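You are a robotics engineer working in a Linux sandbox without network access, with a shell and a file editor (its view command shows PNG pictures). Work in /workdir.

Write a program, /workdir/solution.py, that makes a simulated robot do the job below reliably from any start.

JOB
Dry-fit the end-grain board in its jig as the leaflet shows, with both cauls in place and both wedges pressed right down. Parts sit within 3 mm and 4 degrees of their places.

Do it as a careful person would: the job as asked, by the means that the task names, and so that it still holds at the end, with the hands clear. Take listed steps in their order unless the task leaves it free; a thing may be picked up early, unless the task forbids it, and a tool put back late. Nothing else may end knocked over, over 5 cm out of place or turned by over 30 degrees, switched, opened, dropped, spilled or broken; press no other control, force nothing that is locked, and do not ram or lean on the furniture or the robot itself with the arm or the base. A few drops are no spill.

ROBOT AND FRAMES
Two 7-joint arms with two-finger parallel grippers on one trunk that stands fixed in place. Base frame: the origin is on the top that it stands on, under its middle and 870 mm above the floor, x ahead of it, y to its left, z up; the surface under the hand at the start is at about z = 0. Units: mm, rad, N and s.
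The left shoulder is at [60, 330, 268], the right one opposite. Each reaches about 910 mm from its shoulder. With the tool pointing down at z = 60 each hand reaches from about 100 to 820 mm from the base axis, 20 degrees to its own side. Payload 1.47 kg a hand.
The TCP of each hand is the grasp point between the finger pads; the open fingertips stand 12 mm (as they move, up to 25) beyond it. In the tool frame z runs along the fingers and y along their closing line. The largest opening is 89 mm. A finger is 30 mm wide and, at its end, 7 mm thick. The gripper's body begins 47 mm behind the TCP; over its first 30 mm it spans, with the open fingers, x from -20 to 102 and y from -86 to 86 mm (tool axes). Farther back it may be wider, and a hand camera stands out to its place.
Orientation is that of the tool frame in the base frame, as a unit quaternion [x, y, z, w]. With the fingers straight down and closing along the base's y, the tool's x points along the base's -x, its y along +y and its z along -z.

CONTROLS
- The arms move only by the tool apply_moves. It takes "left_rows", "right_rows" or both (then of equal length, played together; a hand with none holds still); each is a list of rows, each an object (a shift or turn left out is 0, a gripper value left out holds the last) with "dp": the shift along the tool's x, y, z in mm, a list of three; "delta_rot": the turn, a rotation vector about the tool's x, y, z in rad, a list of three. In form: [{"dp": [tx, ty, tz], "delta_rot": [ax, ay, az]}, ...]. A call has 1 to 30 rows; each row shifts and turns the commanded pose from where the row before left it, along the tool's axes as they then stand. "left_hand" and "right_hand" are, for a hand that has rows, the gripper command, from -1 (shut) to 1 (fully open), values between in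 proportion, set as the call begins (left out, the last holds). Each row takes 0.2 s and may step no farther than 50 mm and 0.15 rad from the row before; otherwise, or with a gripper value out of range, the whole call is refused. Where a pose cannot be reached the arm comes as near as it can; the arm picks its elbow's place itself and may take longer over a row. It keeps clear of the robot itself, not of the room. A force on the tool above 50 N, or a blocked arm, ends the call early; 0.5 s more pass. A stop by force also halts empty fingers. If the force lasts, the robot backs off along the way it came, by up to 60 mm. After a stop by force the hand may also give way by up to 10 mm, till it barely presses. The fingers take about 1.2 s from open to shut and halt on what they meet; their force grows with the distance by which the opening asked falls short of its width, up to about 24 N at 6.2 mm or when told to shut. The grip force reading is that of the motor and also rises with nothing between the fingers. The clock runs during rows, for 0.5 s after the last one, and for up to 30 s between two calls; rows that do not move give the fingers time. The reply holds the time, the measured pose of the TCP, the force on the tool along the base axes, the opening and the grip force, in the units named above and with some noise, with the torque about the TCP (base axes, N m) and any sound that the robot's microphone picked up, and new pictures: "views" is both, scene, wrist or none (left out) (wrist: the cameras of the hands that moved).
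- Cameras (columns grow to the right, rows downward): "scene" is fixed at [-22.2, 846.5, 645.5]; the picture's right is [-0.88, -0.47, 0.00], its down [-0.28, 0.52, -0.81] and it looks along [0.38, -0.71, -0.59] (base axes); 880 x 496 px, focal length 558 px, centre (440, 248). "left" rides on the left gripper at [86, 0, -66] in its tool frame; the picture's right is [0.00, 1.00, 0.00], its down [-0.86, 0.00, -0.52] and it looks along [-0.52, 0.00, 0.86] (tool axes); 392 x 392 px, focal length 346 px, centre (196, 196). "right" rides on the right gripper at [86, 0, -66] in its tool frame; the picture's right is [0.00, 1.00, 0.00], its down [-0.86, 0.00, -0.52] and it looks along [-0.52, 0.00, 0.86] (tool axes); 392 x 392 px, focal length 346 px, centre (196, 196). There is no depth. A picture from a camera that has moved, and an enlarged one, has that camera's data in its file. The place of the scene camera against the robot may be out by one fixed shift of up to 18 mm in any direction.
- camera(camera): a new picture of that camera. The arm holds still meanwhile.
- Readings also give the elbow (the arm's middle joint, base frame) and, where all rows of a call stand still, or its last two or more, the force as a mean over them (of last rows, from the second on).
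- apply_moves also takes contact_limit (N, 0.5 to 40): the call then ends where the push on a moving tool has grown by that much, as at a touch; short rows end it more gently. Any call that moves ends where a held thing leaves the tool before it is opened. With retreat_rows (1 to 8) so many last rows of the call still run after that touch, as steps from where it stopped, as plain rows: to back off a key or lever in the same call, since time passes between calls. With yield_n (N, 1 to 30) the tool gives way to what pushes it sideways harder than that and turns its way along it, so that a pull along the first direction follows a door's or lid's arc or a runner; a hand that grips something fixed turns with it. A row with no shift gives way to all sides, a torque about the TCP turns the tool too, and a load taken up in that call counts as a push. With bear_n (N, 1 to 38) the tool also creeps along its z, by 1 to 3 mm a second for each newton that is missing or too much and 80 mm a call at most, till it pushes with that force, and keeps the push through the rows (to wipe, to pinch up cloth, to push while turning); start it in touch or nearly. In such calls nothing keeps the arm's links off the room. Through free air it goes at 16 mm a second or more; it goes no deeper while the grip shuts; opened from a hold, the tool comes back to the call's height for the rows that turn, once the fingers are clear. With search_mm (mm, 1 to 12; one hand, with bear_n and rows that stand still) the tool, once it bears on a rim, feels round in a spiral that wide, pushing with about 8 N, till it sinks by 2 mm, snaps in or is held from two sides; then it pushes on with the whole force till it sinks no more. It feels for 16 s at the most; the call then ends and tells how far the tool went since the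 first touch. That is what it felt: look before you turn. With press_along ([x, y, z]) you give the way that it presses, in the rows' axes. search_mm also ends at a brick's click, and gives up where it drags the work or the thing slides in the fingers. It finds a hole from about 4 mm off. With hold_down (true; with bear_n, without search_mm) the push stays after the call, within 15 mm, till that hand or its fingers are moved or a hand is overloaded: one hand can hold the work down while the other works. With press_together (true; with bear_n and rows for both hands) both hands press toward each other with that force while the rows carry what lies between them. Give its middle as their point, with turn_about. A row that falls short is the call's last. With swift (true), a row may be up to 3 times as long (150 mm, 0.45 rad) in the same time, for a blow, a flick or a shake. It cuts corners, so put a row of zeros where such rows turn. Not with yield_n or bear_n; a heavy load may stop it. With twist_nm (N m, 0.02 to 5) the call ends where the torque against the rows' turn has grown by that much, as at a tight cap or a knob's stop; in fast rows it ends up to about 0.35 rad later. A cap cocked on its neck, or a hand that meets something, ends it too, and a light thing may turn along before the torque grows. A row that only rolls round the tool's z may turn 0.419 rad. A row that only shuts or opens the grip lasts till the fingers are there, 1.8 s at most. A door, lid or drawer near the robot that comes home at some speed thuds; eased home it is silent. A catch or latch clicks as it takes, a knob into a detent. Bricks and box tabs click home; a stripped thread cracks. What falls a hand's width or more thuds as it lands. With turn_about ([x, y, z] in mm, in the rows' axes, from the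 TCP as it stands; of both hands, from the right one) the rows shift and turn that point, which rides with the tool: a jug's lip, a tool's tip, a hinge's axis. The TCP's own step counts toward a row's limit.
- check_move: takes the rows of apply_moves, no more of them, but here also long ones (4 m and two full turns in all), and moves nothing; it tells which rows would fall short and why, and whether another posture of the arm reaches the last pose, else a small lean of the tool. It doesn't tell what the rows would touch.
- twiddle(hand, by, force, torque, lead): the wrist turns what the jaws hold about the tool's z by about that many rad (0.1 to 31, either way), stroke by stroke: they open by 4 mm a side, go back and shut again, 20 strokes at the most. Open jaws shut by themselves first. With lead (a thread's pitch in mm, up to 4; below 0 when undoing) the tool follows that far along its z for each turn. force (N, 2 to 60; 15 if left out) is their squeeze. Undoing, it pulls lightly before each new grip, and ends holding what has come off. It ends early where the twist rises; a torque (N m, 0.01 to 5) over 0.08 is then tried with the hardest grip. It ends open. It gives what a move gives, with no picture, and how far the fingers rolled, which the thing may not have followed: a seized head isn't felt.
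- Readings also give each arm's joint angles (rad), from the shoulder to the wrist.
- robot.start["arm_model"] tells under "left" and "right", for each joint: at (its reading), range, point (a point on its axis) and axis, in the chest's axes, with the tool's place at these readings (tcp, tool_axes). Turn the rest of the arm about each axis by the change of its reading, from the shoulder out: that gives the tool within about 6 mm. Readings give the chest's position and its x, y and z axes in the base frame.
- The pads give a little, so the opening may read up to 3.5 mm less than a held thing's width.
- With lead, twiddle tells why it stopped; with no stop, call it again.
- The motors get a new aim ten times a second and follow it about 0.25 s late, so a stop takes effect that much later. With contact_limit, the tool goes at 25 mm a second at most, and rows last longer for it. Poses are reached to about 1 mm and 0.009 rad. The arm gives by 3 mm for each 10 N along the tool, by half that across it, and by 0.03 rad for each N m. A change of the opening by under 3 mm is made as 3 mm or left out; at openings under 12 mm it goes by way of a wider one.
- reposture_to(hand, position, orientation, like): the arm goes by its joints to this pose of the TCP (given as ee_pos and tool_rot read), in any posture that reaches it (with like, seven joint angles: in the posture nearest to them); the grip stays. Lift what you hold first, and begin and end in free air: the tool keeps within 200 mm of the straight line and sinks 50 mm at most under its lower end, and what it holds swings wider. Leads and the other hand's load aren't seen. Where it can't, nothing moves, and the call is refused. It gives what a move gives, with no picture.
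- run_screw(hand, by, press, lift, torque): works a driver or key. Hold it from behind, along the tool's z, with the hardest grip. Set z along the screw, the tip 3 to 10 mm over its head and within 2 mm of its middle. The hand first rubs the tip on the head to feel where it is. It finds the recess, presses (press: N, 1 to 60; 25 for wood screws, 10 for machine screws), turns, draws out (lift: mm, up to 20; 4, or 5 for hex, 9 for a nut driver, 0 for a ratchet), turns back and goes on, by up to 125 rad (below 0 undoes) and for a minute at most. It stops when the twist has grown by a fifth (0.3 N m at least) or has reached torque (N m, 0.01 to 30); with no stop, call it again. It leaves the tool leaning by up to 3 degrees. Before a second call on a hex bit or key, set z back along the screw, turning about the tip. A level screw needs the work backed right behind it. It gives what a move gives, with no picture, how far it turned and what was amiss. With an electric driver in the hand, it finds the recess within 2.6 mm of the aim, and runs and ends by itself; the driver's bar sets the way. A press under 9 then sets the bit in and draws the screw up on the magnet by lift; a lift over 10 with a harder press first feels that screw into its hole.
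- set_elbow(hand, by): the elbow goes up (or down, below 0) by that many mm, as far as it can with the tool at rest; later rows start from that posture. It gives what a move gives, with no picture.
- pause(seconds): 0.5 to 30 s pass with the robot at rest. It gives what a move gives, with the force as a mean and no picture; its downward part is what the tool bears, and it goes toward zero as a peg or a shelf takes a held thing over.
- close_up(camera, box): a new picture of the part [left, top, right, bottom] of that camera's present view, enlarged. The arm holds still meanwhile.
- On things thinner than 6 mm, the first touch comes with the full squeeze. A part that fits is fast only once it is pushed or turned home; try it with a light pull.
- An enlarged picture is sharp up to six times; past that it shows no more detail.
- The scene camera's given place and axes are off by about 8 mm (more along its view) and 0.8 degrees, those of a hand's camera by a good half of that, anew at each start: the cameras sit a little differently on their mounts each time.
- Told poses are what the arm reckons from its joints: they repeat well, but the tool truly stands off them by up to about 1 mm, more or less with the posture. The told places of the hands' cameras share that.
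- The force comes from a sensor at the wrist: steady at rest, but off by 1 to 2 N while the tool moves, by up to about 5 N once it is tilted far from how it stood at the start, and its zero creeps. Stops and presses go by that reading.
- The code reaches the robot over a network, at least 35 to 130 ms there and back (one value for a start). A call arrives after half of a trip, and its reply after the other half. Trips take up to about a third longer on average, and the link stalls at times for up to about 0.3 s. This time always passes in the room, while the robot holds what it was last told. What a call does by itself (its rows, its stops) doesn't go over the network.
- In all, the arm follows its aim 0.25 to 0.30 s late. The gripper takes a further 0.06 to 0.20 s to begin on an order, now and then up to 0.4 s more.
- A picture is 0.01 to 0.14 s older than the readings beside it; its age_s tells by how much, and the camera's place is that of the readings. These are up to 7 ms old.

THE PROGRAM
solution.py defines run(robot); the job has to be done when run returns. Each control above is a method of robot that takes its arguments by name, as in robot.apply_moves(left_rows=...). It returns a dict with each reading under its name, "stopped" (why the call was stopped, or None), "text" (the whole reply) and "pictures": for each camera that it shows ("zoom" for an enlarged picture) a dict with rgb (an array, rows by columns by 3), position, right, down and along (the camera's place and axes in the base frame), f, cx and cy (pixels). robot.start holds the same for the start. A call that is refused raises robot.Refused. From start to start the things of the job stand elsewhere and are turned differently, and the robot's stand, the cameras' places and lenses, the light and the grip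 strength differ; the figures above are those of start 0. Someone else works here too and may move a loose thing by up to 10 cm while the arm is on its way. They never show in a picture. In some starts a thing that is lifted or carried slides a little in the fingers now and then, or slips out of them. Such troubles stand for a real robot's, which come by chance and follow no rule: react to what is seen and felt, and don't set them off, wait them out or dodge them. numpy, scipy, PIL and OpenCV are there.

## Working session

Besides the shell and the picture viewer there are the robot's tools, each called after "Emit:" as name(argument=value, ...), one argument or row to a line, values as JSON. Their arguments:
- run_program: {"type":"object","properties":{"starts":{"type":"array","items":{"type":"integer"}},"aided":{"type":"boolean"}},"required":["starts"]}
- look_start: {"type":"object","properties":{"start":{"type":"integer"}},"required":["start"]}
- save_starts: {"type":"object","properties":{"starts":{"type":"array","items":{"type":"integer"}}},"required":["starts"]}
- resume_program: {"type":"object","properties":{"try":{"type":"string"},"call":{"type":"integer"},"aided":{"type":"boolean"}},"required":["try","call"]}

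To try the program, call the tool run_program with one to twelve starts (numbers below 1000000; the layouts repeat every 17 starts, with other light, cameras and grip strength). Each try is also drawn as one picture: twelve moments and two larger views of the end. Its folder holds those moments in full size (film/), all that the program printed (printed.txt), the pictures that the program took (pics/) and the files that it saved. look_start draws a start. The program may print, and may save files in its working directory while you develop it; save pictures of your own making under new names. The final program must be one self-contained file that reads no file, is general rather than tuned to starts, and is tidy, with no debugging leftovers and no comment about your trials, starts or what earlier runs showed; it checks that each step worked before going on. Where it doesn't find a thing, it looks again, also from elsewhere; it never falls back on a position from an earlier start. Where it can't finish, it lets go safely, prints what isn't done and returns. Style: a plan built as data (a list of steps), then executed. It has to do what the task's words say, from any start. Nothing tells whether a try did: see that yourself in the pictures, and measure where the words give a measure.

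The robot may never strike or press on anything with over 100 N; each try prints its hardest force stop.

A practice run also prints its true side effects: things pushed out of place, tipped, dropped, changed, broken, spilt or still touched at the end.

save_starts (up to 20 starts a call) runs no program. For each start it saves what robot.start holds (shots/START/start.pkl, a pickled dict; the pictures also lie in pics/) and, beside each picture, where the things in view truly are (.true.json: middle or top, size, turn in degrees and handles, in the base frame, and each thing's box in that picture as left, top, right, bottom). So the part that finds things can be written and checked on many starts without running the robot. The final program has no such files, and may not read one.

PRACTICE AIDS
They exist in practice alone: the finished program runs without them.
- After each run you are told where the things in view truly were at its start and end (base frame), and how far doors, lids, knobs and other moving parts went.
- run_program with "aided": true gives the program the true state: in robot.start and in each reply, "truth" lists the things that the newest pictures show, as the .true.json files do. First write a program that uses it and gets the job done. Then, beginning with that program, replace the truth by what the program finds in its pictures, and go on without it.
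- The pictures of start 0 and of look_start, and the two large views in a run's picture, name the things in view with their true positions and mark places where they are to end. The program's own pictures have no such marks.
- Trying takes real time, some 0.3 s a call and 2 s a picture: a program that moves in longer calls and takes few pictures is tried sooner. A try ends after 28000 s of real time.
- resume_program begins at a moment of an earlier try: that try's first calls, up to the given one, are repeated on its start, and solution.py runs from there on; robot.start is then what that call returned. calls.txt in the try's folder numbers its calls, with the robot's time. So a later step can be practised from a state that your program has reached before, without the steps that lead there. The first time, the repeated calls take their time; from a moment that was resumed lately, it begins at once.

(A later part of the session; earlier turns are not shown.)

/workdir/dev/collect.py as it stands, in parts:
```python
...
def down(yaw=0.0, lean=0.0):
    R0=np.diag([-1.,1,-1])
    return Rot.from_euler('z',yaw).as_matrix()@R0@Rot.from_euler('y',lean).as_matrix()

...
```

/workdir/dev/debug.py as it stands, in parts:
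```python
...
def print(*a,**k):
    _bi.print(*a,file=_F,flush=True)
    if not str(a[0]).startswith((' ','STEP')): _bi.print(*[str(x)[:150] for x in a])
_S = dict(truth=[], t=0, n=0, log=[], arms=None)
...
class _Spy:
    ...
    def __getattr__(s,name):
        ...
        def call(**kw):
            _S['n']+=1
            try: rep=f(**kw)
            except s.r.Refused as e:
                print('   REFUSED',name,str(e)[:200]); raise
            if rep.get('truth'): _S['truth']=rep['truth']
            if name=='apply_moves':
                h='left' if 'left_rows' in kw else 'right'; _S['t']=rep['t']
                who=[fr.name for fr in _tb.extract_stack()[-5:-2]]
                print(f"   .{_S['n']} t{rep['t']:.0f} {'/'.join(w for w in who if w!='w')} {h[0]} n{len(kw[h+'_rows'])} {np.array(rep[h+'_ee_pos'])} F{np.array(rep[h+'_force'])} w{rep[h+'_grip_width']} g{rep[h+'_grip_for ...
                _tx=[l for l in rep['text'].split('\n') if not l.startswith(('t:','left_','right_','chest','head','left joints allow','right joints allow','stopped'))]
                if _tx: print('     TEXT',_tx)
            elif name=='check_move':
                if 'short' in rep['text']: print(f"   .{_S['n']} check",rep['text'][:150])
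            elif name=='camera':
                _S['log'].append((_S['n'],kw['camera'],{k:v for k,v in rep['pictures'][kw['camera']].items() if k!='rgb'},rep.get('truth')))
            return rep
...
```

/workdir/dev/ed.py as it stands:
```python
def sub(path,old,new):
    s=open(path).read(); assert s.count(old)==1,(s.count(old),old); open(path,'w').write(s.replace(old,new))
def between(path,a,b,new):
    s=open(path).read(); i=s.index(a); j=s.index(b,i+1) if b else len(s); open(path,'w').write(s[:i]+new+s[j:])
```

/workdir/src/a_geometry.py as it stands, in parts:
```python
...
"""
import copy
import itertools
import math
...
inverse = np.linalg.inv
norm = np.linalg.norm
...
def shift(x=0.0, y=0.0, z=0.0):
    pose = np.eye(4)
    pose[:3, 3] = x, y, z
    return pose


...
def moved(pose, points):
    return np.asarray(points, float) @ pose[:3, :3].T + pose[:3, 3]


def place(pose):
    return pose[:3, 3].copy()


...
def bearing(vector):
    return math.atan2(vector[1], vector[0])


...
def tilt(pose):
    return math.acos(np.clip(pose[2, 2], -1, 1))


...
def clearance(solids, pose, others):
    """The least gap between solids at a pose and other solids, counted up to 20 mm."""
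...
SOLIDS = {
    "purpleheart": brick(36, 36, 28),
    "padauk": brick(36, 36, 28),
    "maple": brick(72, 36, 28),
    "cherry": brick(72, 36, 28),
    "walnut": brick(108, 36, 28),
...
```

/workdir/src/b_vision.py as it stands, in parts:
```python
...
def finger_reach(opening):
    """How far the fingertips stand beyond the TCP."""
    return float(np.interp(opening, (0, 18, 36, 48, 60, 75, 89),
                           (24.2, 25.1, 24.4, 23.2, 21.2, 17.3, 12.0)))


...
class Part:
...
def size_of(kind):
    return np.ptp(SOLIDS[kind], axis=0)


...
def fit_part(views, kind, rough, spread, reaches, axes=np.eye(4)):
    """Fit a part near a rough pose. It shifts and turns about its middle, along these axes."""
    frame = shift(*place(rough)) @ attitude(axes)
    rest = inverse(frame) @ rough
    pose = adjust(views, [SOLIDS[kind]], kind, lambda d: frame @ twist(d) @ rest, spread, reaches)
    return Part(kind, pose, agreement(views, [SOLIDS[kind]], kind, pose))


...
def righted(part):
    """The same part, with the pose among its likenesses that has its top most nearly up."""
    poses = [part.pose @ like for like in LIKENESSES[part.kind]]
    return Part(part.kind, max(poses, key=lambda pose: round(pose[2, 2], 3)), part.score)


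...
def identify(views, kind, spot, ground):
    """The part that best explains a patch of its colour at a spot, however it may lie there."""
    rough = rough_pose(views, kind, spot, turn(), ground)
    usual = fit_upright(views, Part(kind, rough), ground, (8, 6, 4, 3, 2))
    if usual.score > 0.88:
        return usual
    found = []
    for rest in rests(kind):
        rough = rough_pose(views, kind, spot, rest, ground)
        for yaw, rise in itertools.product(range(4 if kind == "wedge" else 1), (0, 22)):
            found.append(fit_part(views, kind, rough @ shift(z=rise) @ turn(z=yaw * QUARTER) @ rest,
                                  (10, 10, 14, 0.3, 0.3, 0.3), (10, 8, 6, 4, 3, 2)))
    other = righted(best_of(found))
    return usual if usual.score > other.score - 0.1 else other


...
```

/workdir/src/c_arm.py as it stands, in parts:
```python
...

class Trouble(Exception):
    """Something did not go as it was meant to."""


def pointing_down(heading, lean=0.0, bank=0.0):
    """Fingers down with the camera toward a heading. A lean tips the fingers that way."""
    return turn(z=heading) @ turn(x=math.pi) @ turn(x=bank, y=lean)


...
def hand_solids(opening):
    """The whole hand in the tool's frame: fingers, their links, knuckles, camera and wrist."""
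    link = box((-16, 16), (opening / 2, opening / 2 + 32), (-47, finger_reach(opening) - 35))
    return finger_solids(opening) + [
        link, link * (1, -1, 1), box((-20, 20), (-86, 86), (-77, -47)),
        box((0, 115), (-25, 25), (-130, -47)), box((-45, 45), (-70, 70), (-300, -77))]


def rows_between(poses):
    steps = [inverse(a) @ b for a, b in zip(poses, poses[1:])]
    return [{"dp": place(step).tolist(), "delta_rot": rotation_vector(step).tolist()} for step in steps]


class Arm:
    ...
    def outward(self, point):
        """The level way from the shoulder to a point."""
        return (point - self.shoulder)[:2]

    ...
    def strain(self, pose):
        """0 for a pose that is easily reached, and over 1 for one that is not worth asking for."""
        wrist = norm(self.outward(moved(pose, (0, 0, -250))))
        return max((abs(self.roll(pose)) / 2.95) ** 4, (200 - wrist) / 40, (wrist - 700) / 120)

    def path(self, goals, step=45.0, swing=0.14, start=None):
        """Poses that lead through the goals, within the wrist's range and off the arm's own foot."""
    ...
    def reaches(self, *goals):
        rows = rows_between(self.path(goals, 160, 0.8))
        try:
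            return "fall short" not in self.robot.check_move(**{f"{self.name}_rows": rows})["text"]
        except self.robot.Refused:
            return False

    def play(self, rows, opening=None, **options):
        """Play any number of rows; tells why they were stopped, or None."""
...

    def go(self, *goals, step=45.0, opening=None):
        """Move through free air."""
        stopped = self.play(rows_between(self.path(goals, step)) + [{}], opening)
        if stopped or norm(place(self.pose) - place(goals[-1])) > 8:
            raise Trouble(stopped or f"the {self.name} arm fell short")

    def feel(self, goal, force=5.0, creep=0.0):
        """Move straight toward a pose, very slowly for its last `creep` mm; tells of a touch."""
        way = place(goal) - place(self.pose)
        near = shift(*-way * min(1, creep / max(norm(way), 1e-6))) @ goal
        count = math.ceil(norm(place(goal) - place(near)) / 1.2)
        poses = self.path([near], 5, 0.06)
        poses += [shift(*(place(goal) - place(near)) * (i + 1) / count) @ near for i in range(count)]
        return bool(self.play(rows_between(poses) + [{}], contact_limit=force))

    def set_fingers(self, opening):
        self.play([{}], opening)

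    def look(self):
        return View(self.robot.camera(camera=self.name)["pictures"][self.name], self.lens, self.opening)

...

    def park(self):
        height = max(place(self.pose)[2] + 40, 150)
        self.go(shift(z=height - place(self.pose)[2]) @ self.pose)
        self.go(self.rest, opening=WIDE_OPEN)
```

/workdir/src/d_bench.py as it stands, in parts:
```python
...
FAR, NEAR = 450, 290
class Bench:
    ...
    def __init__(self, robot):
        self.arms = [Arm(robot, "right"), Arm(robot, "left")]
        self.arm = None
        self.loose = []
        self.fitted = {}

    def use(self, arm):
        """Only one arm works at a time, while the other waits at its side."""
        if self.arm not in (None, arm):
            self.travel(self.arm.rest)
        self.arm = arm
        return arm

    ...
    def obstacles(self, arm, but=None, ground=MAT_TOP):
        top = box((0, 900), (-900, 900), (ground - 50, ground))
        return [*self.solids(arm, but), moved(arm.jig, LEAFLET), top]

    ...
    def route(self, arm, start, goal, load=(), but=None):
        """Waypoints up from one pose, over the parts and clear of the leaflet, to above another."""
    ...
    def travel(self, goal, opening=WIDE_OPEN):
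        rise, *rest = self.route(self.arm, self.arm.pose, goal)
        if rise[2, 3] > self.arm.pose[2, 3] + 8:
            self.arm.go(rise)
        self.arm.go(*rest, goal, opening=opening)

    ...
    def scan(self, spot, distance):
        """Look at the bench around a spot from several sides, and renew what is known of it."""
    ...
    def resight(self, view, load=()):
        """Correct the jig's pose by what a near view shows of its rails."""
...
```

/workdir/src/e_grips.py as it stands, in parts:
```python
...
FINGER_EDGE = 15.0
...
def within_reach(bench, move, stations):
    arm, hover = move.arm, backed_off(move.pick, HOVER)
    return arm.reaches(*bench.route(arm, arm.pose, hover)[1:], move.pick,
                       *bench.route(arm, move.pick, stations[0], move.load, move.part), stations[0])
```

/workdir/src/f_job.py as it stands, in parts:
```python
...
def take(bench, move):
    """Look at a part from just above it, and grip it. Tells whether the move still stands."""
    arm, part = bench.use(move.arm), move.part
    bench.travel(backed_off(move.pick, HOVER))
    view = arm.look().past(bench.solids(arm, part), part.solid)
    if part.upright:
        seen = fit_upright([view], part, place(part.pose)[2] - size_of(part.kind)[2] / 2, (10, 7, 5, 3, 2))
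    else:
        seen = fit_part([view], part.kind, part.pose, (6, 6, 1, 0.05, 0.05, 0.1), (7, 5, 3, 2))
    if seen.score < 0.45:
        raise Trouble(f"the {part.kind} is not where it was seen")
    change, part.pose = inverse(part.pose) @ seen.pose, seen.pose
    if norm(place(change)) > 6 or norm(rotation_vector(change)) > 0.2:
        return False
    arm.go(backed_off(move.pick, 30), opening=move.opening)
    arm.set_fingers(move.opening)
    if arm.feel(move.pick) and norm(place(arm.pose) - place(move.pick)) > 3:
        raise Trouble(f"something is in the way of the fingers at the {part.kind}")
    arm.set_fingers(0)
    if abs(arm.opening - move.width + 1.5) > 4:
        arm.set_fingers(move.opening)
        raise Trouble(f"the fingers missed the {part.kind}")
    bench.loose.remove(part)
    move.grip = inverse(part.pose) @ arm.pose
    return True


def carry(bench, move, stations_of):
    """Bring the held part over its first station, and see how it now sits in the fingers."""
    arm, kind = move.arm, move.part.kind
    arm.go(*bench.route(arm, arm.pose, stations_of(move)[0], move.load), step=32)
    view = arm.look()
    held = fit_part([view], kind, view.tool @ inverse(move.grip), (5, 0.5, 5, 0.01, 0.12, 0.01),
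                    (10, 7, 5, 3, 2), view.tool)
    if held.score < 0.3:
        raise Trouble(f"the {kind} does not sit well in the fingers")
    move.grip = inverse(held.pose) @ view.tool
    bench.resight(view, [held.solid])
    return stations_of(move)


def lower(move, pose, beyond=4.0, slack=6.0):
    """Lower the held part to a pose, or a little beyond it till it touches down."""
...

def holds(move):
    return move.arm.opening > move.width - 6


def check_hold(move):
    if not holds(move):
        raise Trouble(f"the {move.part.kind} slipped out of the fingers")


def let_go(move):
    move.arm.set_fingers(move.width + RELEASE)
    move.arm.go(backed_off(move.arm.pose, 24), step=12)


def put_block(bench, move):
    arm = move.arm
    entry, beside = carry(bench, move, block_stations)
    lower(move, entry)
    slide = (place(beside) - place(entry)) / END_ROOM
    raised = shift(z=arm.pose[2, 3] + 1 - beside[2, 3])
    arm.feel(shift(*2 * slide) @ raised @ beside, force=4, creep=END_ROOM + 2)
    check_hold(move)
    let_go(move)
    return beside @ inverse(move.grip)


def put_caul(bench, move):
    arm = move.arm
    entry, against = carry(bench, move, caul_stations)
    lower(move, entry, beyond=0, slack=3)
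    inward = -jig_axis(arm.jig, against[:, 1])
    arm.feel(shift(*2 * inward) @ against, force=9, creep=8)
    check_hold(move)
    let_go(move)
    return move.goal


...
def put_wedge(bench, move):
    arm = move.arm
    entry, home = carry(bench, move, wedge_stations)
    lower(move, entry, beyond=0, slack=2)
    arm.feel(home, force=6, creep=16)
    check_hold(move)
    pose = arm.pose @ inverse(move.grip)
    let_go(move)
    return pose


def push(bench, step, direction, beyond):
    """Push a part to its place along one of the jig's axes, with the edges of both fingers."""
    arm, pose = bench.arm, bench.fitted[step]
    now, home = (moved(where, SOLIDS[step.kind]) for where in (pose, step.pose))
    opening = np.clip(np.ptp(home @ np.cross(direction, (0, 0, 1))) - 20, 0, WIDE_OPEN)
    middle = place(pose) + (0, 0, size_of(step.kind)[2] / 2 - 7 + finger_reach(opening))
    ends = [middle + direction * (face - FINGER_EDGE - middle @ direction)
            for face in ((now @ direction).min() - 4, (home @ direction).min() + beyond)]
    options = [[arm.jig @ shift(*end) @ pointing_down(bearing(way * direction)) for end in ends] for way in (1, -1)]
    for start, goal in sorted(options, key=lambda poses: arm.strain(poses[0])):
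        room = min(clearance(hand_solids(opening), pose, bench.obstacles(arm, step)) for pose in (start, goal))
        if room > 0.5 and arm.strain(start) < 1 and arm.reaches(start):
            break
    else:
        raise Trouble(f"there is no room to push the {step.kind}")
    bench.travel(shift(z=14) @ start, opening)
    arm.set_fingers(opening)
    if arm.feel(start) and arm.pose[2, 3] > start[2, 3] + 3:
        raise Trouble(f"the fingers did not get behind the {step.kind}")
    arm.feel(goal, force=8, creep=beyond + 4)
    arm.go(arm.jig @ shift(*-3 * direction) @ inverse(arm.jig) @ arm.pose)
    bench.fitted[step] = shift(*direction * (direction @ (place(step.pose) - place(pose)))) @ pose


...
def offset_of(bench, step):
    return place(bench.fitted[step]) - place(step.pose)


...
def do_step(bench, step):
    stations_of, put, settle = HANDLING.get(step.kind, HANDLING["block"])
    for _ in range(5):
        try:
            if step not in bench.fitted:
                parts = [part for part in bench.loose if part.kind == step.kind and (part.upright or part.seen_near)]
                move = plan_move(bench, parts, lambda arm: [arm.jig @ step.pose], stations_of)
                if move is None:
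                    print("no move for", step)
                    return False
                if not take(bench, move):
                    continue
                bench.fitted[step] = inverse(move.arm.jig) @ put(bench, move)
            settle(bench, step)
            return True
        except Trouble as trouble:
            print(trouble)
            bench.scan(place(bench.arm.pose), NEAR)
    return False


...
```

```bash
cd /workdir
PYTHONPATH=dev python3 - <<'E'
from ed import *
sub('src/c_arm.py','(200 - wrist) / 40','(230 - wrist) / 70')
between('src/c_arm.py','    def go(self','    def feel(','''    def go(self, *goals, step=45.0, opening=None):
        """Move through free air."""
        for waypoints in (goals, goals[-1:]):
            stopped = self.play(rows_between(self.path(waypoints, step)) + [{}], opening)
            if stopped:
                raise Trouble(stopped)
            self.raise_elbow()
            if norm(place(self.pose) - place(goals[-1])) < 5:
                return
        raise Trouble(f"the {self.name} arm fell short")

    def raise_elbow(self):
        """Work near the arm's foot swings the elbow aside, where it uses up the shoulder's range."""
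        out = self.outward(moved(self.pose, WRIST))
        elbow = self.outward(self.reading[f"{self.name}_elbow"])
        if norm(out) > 260 and abs(elbow @ (out[1], -out[0])) > 110 * norm(out):
            with contextlib.suppress(self.robot.Refused):
                self.reading = self.robot.set_elbow(hand=self.name, by=150)

''')
sub('src/c_arm.py','moved(pose, (0, 0, -250))','moved(pose, WRIST)')
sub('src/c_arm.py','class Trouble(Exception):','WRIST = (0, 0, -250)\n\n\nclass Trouble(Exception):')
sub('src/c_arm.py','''        return bool(self.play(rows_between(poses) + [{}], contact_limit=force))
''','''        stopped = self.play(rows_between(poses) + [{}], contact_limit=force)
        if not stopped and norm(place(self.pose) - place(goal)) > 5:
            raise Trouble(f"the {self.name} arm fell short")
        return bool(stopped)
''')
between('src/c_arm.py','    def park(self',None,'\n')
sub('src/a_geometry.py','import copy\n','import contextlib\nimport copy\n')
sub('src/e_grips.py','arm, hover = move.arm, backed_off','arm, hover = bench.use(move.arm), backed_off')
sub('src/d_bench.py','''        self.fitted = {}
''','''        self.fitted = {}
        self.held = None
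''')
sub('src/f_job.py','''    move.grip = inverse(part.pose) @ arm.pose
''','''    move.grip, bench.held = inverse(part.pose) @ arm.pose, move
''')
between('src/f_job.py','def carry(','def holds(','''def look_in_hand(bench, move):
    """See how the part sits in the fingers by now."""
    view, kind = move.arm.look(), move.part.kind
    held = fit_part([view], kind, view.tool @ inverse(move.grip), (5, 0.5, 5, 0.01, 0.12, 0.01),
                    (10, 7, 5, 3, 2), view.tool)
    if held.score < 0.3:
        raise Trouble(f"the {kind} does not sit well in the fingers")
    move.grip = inverse(held.pose) @ view.tool
    bench.resight(view, [held.solid])


def bring_down(bench, move, stations_of, beyond, slack):
    """Carry the held part to its first station, going a little beyond it to touch down."""
    arm = move.arm
    for _ in range(2):
        arm.go(*bench.route(arm, arm.pose, stations_of(move)[0], move.load), step=32)
        look_in_hand(bench, move)
        entry = stations_of(move)[0]
        arm.go(shift(z=arm.pose[2, 3] - entry[2, 3]) @ entry)
        arm.feel(shift(z=-beyond) @ entry, creep=beyond + 4)
        check_hold(move)
        if arm.pose[2, 3] < entry[2, 3] + slack:
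            return stations_of(move)
    raise Trouble(f"something is in the way of the {move.part.kind}")


''')
sub('src/f_job.py','''    entry, beside = carry(bench, move, block_stations)
    lower(move, entry)
''','''    entry, beside = bring_down(bench, move, block_stations, beyond=4, slack=4)
''')
sub('src/f_job.py','''    entry, against = carry(bench, move, caul_stations)
    lower(move, entry, beyond=0, slack=3)
''','''    _, against = bring_down(bench, move, caul_stations, beyond=0, slack=3)
''')
sub('src/f_job.py','''    entry, home = carry(bench, move, wedge_stations)
    lower(move, entry, beyond=0, slack=2)
''','''    _, home = bring_down(bench, move, wedge_stations, beyond=0, slack=3)
''')
between('src/f_job.py','def push(','    bench.travel(shift(z=14)','''def pushes(bench, step, direction, beyond):
    """Ways to push a part to its place with the edges of both fingers, as (opening, start, goal)."""
    arm, pose = bench.arm, bench.fitted[step]
    now, home = (moved(where, SOLIDS[step.kind]) for where in (pose, step.pose))
    aside = np.abs(direction[[1, 0, 2]])
    faces = (now @ direction).min() - 4, (home @ direction).min() + beyond
    for inset, offset, way in itertools.product((34, 20), (0, 8), (1, -1)):
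        opening = max(0, np.ptp(home @ aside) - inset)
        middle = place(pose) + offset * aside + (0, 0, size_of(step.kind)[2] / 2 - 7 + finger_reach(opening))
        start, goal = (arm.jig @ shift(*middle + direction * (face - FINGER_EDGE - middle @ direction))
                       @ pointing_down(bearing(way * direction)) for face in faces)
        if min(clearance(hand_solids(opening), end, bench.obstacles(arm, step)) for end in (start, goal)) > 0.9:
            yield opening, start, goal


def push(bench, step, direction, beyond):
    """Push a part along one of the jig's axes, to its place and a little beyond."""
    arm = bench.arm
    for opening, start, goal in sorted(pushes(bench, step, direction, beyond), key=lambda way: arm.strain(way[1]) // 0.1):
        if arm.strain(start) < 1 and arm.reaches(start):
            break
    else:
        raise Trouble(f"there is no room to push the {step.kind}")
''')
sub('src/f_job.py',"shift(*direction * (direction @ (place(step.pose) - place(pose)))) @ pose","shift(*-direction * (direction @ offset_of(bench, step))) @ bench.fitted[step]")
sub('src/f_job.py','''def put_block(''','''def put_aside(bench, move):
    bring_down(bench, move, plain_stations, beyond=12, slack=math.inf)
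    bench.loose.append(righted(Part(move.part.kind, move.arm.pose @ inverse(move.grip), seen_near=True)))
    let_go(move)


def put_block(''')
sub('src/f_job.py','''            bench.scan(place(bench.arm.pose), NEAR)
''','''            spot = place(bench.arm.pose)
            if bench.held and holds(bench.held) and bench.arm.reading[f"{bench.arm.name}_grip_force"] > 8:
                bench.held.goal = bench.held.part.pose
                put_aside(bench, bench.held)
            bench.scan(spot, NEAR)
''')
sub('src/b_vision.py','''    return usual if usual.score > other.score - 0.1 else other''','''    slight = tilt(other.pose) < 0.25 and abs(other.pose[2, 3] - usual.pose[2, 3]) < 6
    return usual if usual.score > other.score - (0.25 if slight else 0.1) else other''')
sub('dev/debug.py',"            elif name=='check_move':","""            elif name=='set_elbow':
                h=kw['hand']; print(f"   .{_S['n']} t{rep['t']:.0f} ELBOW {np.array(rep[h+'_ee_pos'])} j{np.array(rep[h+'_joint angles'])} {rep[h+'_elbow']}",[l for l in rep['text'].split('\\n') if not l.startswith(('t:','left_','right_','chest','head','left joints allow','right joints allow'))])
            elif name=='check_move':""")
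E
./build.sh debug
```

```text
(no output)
```

Emit:
run_program(
  starts=[0,3,4],
  aided=true,
)

```text
start 0: the program ran to its end; ended at 749 s after 516 calls; force stops 0; side effects: none; picture: runs/013_start0/film.png
truly, at the start (base frame, mm): purpleheart end-grain block middle [427.0, 372.0, 23.0], turned 92.0 degrees; walnut end-grain block middle [428.0, 468.0, 23.0], turned 111.0 degrees; purpleheart end-grain block middle [270.0, -117.0, 23.0], turned -49.0 degrees; walnut end-grain block middle [346.0, 430.0, 23.0], turned -97.0 degrees; maple end-grain block middle [279.0, 457.0, 23.0], turned -97.0 degrees; cherry end-grain block middle [266.0, 355.0, 23.0], turned -97.0 degrees; padauk end-grain block middle [212.0, 483.0, 23.0], turned -97.0 degrees; maple end-grain block middle [189.0, 413.0, 23.0], turned -154.0 degrees; walnut end-grain block middle [398.0, 283.0, 23.0], turned -97.0 degrees; purpleheart end-grain block middle [256.0, 270.0, 23.0], turned -97.0 degrees; walnut end-grain block middle [329.0, 291.0, 23.0], turned -97.0 degrees; taped caul middle [370.0, -255.0, 22.0], turned -90.0 degrees; clamping wedge middle [296.0, -215.0, 32.0], turned 1.0 degrees; taped caul middle [426.0, -279.0, 22.0], turned -90.0 degrees; clamping wedge middle [317.0, -341.0, 32.0], turned 124.0 degrees; leaflet middle [572.0, 100.0, 133.0], turned -90.0 degrees
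truly, at the end (base frame, mm): purpleheart end-grain block middle [399.0, 140.0, 34.0], turned 0.0 degrees; walnut end-grain block middle [428.0, 468.0, 23.0], turned 111.0 degrees; purpleheart end-grain block middle [399.0, -4.0, 34.0], turned -90.0 degrees; walnut end-grain block middle [399.0, 68.0, 34.0], turned 90.0 degrees; maple end-grain block middle [363.0, 86.0, 34.0], turned 90.0 degrees; cherry end-grain block middle [309.0, 104.0, 34.0], turned 0.0 degrees; padauk end-grain block middle [327.0, 68.0, 34.0], turned 180.0 degrees; cherry end-grain block middle [345.0, 32.0, 34.0], turned 180.0 degrees; maple end-grain block middle [291.0, 50.0, 34.0], turned 90.0 degrees; walnut end-grain block middle [327.0, 140.0, 34.0], turned 0.0 degrees; purpleheart end-grain block middle [248.0, 140.0, 34.0], turned 0.0 degrees; walnut end-grain block middle [327.0, -4.0, 34.0], turned 0.0 degrees; purpleheart end-grain block middle [247.0, -348.0, 23.0], turned 136.0 degrees; taped caul middle [370.0, -255.0, 22.0], turned -90.0 degrees; clamping wedge middle [296.0, -215.0, 32.0], turned 1.0 degrees; taped caul middle [426.0, -279.0, 22.0], turned -90.0 degrees
stopped in row 2 (left hand): the held thing left the tool; the commanded pose is now the measured one
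stopped in row 2 (right hand): the held thing left the tool; the commanded pose is now the measured one
stopped in row 2 (right hand): the held thing left the tool; the commanded pose is now the measured one
stopped in row 2 (left hand): the held thing left the tool; the commanded pose is now the measured one
stopped in row 2 (left hand): the held thing left the tool; the commanded pose is now the measured one
stopped in row 2 (left hand): the held thing left the tool; the commanded pose is now the measured one
stopped in row 6 (right hand): the held thing left the tool; the commanded pose is now the measured one
stopped in row 2 (left hand): the held thing left the tool; the commanded pose is now the measured one
stopped in row 2 (left hand): the held thing left the tool; the commanded pose is now the measured one
stopped in row 2 (left hand): the held thing left the tool; the commanded pose is now the measured one
stopped in row 2 (left hand): the held thing left the tool; the commanded pose is now the measured one
stopped in row 2 (left hand): the held thing left the tool; the commanded pose is now the measured one
END t 747.9 calls 516

start 3: the program ran to its end; ended at 788 s after 510 calls; force stops 0; side effects: none; picture: runs/013_start3/film.png
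truly, at the start (base frame, mm): purpleheart end-grain block middle [185.0, 105.0, 23.0], turned 48.0 degrees; walnut end-grain block middle [442.0, 341.0, 23.0], turned 29.0 degrees; purpleheart end-grain block middle [224.0, -279.0, 23.0], turned 31.0 degrees; walnut end-grain block middle [422.0, 258.0, 23.0], turned 7.0 degrees; maple end-grain block middle [310.0, 271.0, 23.0], turned 155.0 degrees; cherry end-grain block middle [280.0, 190.0, 23.0], turned -90.0 degrees; padauk end-grain block middle [210.0, 247.0, 23.0], turned 127.0 degrees; cherry end-grain block middle [191.0, -419.0, 23.0], turned 129.0 degrees; maple end-grain block middle [203.0, 168.0, 23.0], turned 8.0 degrees; walnut end-grain block middle [420.0, 135.0, 23.0], turned -90.0 degrees; purpleheart end-grain block middle [280.0, 105.0, 23.0], turned -90.0 degrees; walnut end-grain block middle [350.0, 135.0, 23.0], turned -90.0 degrees; purpleheart end-grain block middle [416.0, -267.0, 23.0], turned 40.0 degrees; taped caul middle [363.0, -395.0, 22.0], turned -88.0 degrees; clamping wedge middle [302.0, -277.0, 32.0], turned -5.0 degrees; taped caul middle [417.0, -392.0, 22.0], turned -88.0 degrees
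truly, at the end (base frame, mm): purpleheart end-grain block middle [399.0, -154.0, 34.0], turned 0.0 degrees; walnut end-grain block middle [255.0, -82.0, 34.0], turned -90.0 degrees; purpleheart end-grain block middle [255.0, -154.0, 34.0], turned -90.0 degrees; walnut end-grain block middle [327.0, -154.0, 34.0], turned 0.0 degrees; maple end-grain block middle [363.0, -64.0, 34.0], turned 90.0 degrees; cherry end-grain block middle [309.0, -46.0, 34.0], turned 0.0 degrees; padauk end-grain block middle [327.0, -82.0, 34.0], turned 90.0 degrees; cherry end-grain block middle [345.0, -118.0, 34.0], turned 180.0 degrees; maple end-grain block middle [291.0, -100.0, 34.0], turned -90.0 degrees; walnut end-grain block middle [327.0, -10.0, 34.0], turned 0.0 degrees; purpleheart end-grain block middle [399.0, -10.0, 34.0], turned -90.0 degrees; walnut end-grain block middle [399.0, -82.0, 34.0], turned -90.0 degrees; purpleheart end-grain block middle [255.0, -10.0, 34.0], turned 180.0 degrees; taped caul middle [229.0, -83.0, 33.0], turned 90.0 degrees; clamping wedge middle [211.0, -83.0, 43.0], turned 180.0 degrees; taped caul middle [325.0, -180.0, 33.0], turned 0.0 degrees
stopped in row 2 (left hand): the held thing left the tool; the commanded pose is now the measured one
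stopped in row 2 (left hand): the held thing left the tool; the commanded pose is now the measured one
the right arm fell short
END t 786.2 calls 510

start 4: the program ran to its end; ended at 684 s after 464 calls; force stops 0; side effects: none; picture: runs/013_start4/film.png
truly, at the start (base frame, mm): purpleheart end-grain block middle [180.0, 185.0, 23.0], turned -135.0 degrees; walnut end-grain block middle [437.0, 392.0, 23.0], turned 115.0 degrees; purpleheart end-grain block middle [291.0, -226.0, 23.0], turned 36.0 degrees; walnut end-grain block middle [341.0, 366.0, 23.0], turned -93.0 degrees; maple end-grain block middle [272.0, 387.0, 23.0], turned -93.0 degrees; cherry end-grain block middle [267.0, 284.0, 23.0], turned -93.0 degrees; padauk end-grain block middle [195.0, 388.0, 23.0], turned 67.0 degrees; cherry end-grain block middle [177.0, -269.0, 23.0], turned 166.0 degrees; maple end-grain block middle [176.0, 276.0, 23.0], turned 163.0 degrees; walnut end-grain block middle [405.0, 223.0, 23.0], turned -93.0 degrees; purpleheart end-grain block middle [265.0, 212.0, 23.0], turned -118.0 degrees; walnut end-grain block middle [335.0, 226.0, 23.0], turned -93.0 degrees; purpleheart end-grain block middle [232.0, -406.0, 23.0], turned 73.0 degrees; taped caul middle [370.0, -355.0, 22.0], turned -90.0 degrees; clamping wedge middle [254.0, -296.0, 32.0], turned 9.0 degrees; taped caul middle [425.0, -355.0, 22.0], turned -90.0 degrees
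truly, at the end (base frame, mm): purpleheart end-grain block middle [255.0, 40.0, 34.0], turned 180.0 degrees; walnut end-grain block middle [255.0, -32.0, 34.0], turned 90.0 degrees; purpleheart end-grain block middle [399.0, -104.0, 34.0], turned 0.0 degrees; walnut end-grain block middle [327.0, -104.0, 34.0], turned 180.0 degrees; maple end-grain block middle [363.0, -14.0, 34.0], turned -90.0 degrees; cherry end-grain block middle [309.0, 4.0, 34.0], turned 0.0 degrees; padauk end-grain block middle [327.0, -32.0, 34.0], turned -90.0 degrees; cherry end-grain block middle [345.0, -68.0, 34.0], turned 180.0 degrees; maple end-grain block middle [291.0, -50.0, 34.0], turned 90.0 degrees; walnut end-grain block middle [327.0, 40.0, 34.0], turned 0.0 degrees; purpleheart end-grain block middle [399.0, 40.0, 34.0], turned 180.0 degrees; walnut end-grain block middle [399.0, -32.0, 34.0], turned -90.0 degrees; purpleheart end-grain block middle [255.0, -104.0, 34.0], turned -90.0 degrees; taped caul middle [229.0, -34.0, 33.0], turned 90.0 degrees; clamping wedge middle [254.0, -296.0, 32.0], turned 9.0 degrees; taped caul middle [327.0, -134.0, 33.0], turned 1.0 degrees
stopped in row 2 (left hand): the held thing left the tool; the commanded pose is now the measured one
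stopped in row 5 (left hand): the held thing left the tool; the commanded pose is now the measured one
stopped in row 2 (right hand): the held thing left the tool; the commanded pose is now the measured one
no move for Step(kind='wedge', down=90, across=206, yaw=0.0)
END t 683.0 calls 464
```

```bash
cd /workdir && wc -l src/*.py && cat src/a_geometry.py
```

```text
  142 src/a_geometry.py
  459 src/b_vision.py
  153 src/c_arm.py
  141 src/d_bench.py
  143 src/e_grips.py
  270 src/f_job.py
 1308 total
"""Dry-fit the end-grain board in its jig: thirteen blocks, two cauls, two wedges.

Everything is found with the hand cameras, which are first calibrated on the jig.
Lengths are in mm, angles in rad, and poses are 4 x 4 matrices.
"""
import contextlib
import copy
import itertools
import math
from dataclasses import dataclass
from functools import cached_property

import cv2
import numpy as np
from scipy.spatial.transform import Rotation

QUARTER = math.pi / 2
inverse = np.linalg.inv
norm = np.linalg.norm


# ---------------------------------------------------------------- geometry

def shift(x=0.0, y=0.0, z=0.0):
    pose = np.eye(4)
    pose[:3, 3] = x, y, z
    return pose


def turn(x=0.0, y=0.0, z=0.0):
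    pose = np.eye(4)
    pose[:3, :3] = cv2.Rodrigues(np.array([x, y, z], float))[0]
    return pose


def twist(six):
    return shift(*six[:3]) @ turn(*six[3:6])


def moved(pose, points):
    return np.asarray(points, float) @ pose[:3, :3].T + pose[:3, 3]


def place(pose):
    return pose[:3, 3].copy()


def attitude(pose):
    return shift(*-place(pose)) @ pose


def rotation_vector(pose):
    return Rotation.from_matrix(pose[:3, :3]).as_rotvec()


def bearing(vector):
    return math.atan2(vector[1], vector[0])


def wrapped(angle, period=math.tau):
    return (angle + period / 2) % period - period / 2


def tilt(pose):
    return math.acos(np.clip(pose[2, 2], -1, 1))


def box(xs, ys, zs):
    """A solid: its eight corners, with x changing slowest and z fastest."""
    return np.array(list(itertools.product(xs, ys, zs)), float)


def brick(length, width, height):
    return box((-0.5, 0.5), (-0.5, 0.5), (-0.5, 0.5)) * (length, width, height)


def tapered(foot, top):
    """The solid with the foot of one box and the top of another."""
    solid = foot.copy()
    solid[1::2] = top[1::2]
    return solid


def separations(solids, others):
    """The gap between each solid and each of the others, and the direction across that gap."""
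    first, second = np.broadcast_arrays(np.asarray(solids)[:, None], np.asarray(others)[None])
    own, their = (solid[..., [4, 2, 1], :] - solid[..., :1, :] for solid in (first, second))
    crossed = [np.cross(own, np.roll(their, k, axis=2)) for k in range(3)]
    axes = np.concatenate([own, their, *crossed], axis=2) + 1e-6
    axes /= norm(axes, axis=3, keepdims=True)
    axes = np.concatenate([axes, -axes], axis=2)
    gaps = (axes @ second.swapaxes(2, 3)).min(axis=3) - (axes @ first.swapaxes(2, 3)).max(axis=3)
    return gaps.max(axis=2), np.take_along_axis(axes, gaps.argmax(axis=2)[..., None, None], 2)[:, :, 0]


def clearance(solids, pose, others):
    """The least gap between solids at a pose and other solids, counted up to 20 mm."""
    solids, others = moved(pose, solids), np.asarray(others)
    apart = np.maximum(others.min(axis=1) - solids.max(axis=1)[:, None],
                       solids.min(axis=1)[:, None] - others.max(axis=1)).max(axis=2)
    near = apart < 20
    if not near.any():
        return 20.0
    return min(20.0, separations(solids[near.any(axis=1)], others[near.any(axis=0)])[0].min())


# ---------------------------------------------------------------- the kit

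CELL = 36.0
BOARD = 5 * CELL
BLOCK_HEIGHT = 28.0
EDGE_RADIUS = 2.0
MAT_TOP = 9.0
JIG_FLOOR = 20.0

# A part's x runs along its length. The wedge's upright face looks toward -y.
SOLIDS = {
    "purpleheart": brick(36, 36, 28),
    "padauk": brick(36, 36, 28),
    "maple": brick(72, 36, 28),
    "cherry": brick(72, 36, 28),
    "walnut": brick(108, 36, 28),
    "caul": brick(168, 16, 26),
    "wedge": tapered(box((-27, 27), (-10, 4.8), (-23, 23)), brick(54, 20, 46)),
}

# The jig's frame has its origin on the floor in the corner of the two fences.
# Its x runs down the leaflet's view from above, and its y to the right in that view.
JIG_HALF = [
    tapered(box((-20, 0), (-20, 210), (0, 14)), box((-18.8, -1.2), (-18.8, 208.8), (0, 14))),
    tapered(box((210.6, 235), (52, 128), (0, 24)), box((214, 234), (53, 127), (0, 24))),
    tapered(box((204, 214), (52, 60.5), (0, 20)), box((205, 214), (53, 59.5), (0, 20))),
    tapered(box((204, 214), (119.5, 128), (0, 20)), box((205, 214), (120.5, 127), (0, 20))),
]
JIG_RAILS = JIG_HALF + [solid[:, [1, 0, 2]] for solid in JIG_HALF]
JIG_PLATE = box((-20, 235), (-20, 235), (-JIG_FLOOR, 0))
JIG_MIDDLE = (107.5, 107.5, 0.0)

# The room that the leaflet takes up where it stands behind the jig, leaning back.
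LEAFLET = moved(shift(-52, 57, -JIG_FLOOR) @ turn(y=-0.42), box((-60, 0), (-220, 220), (0, 300)))
```

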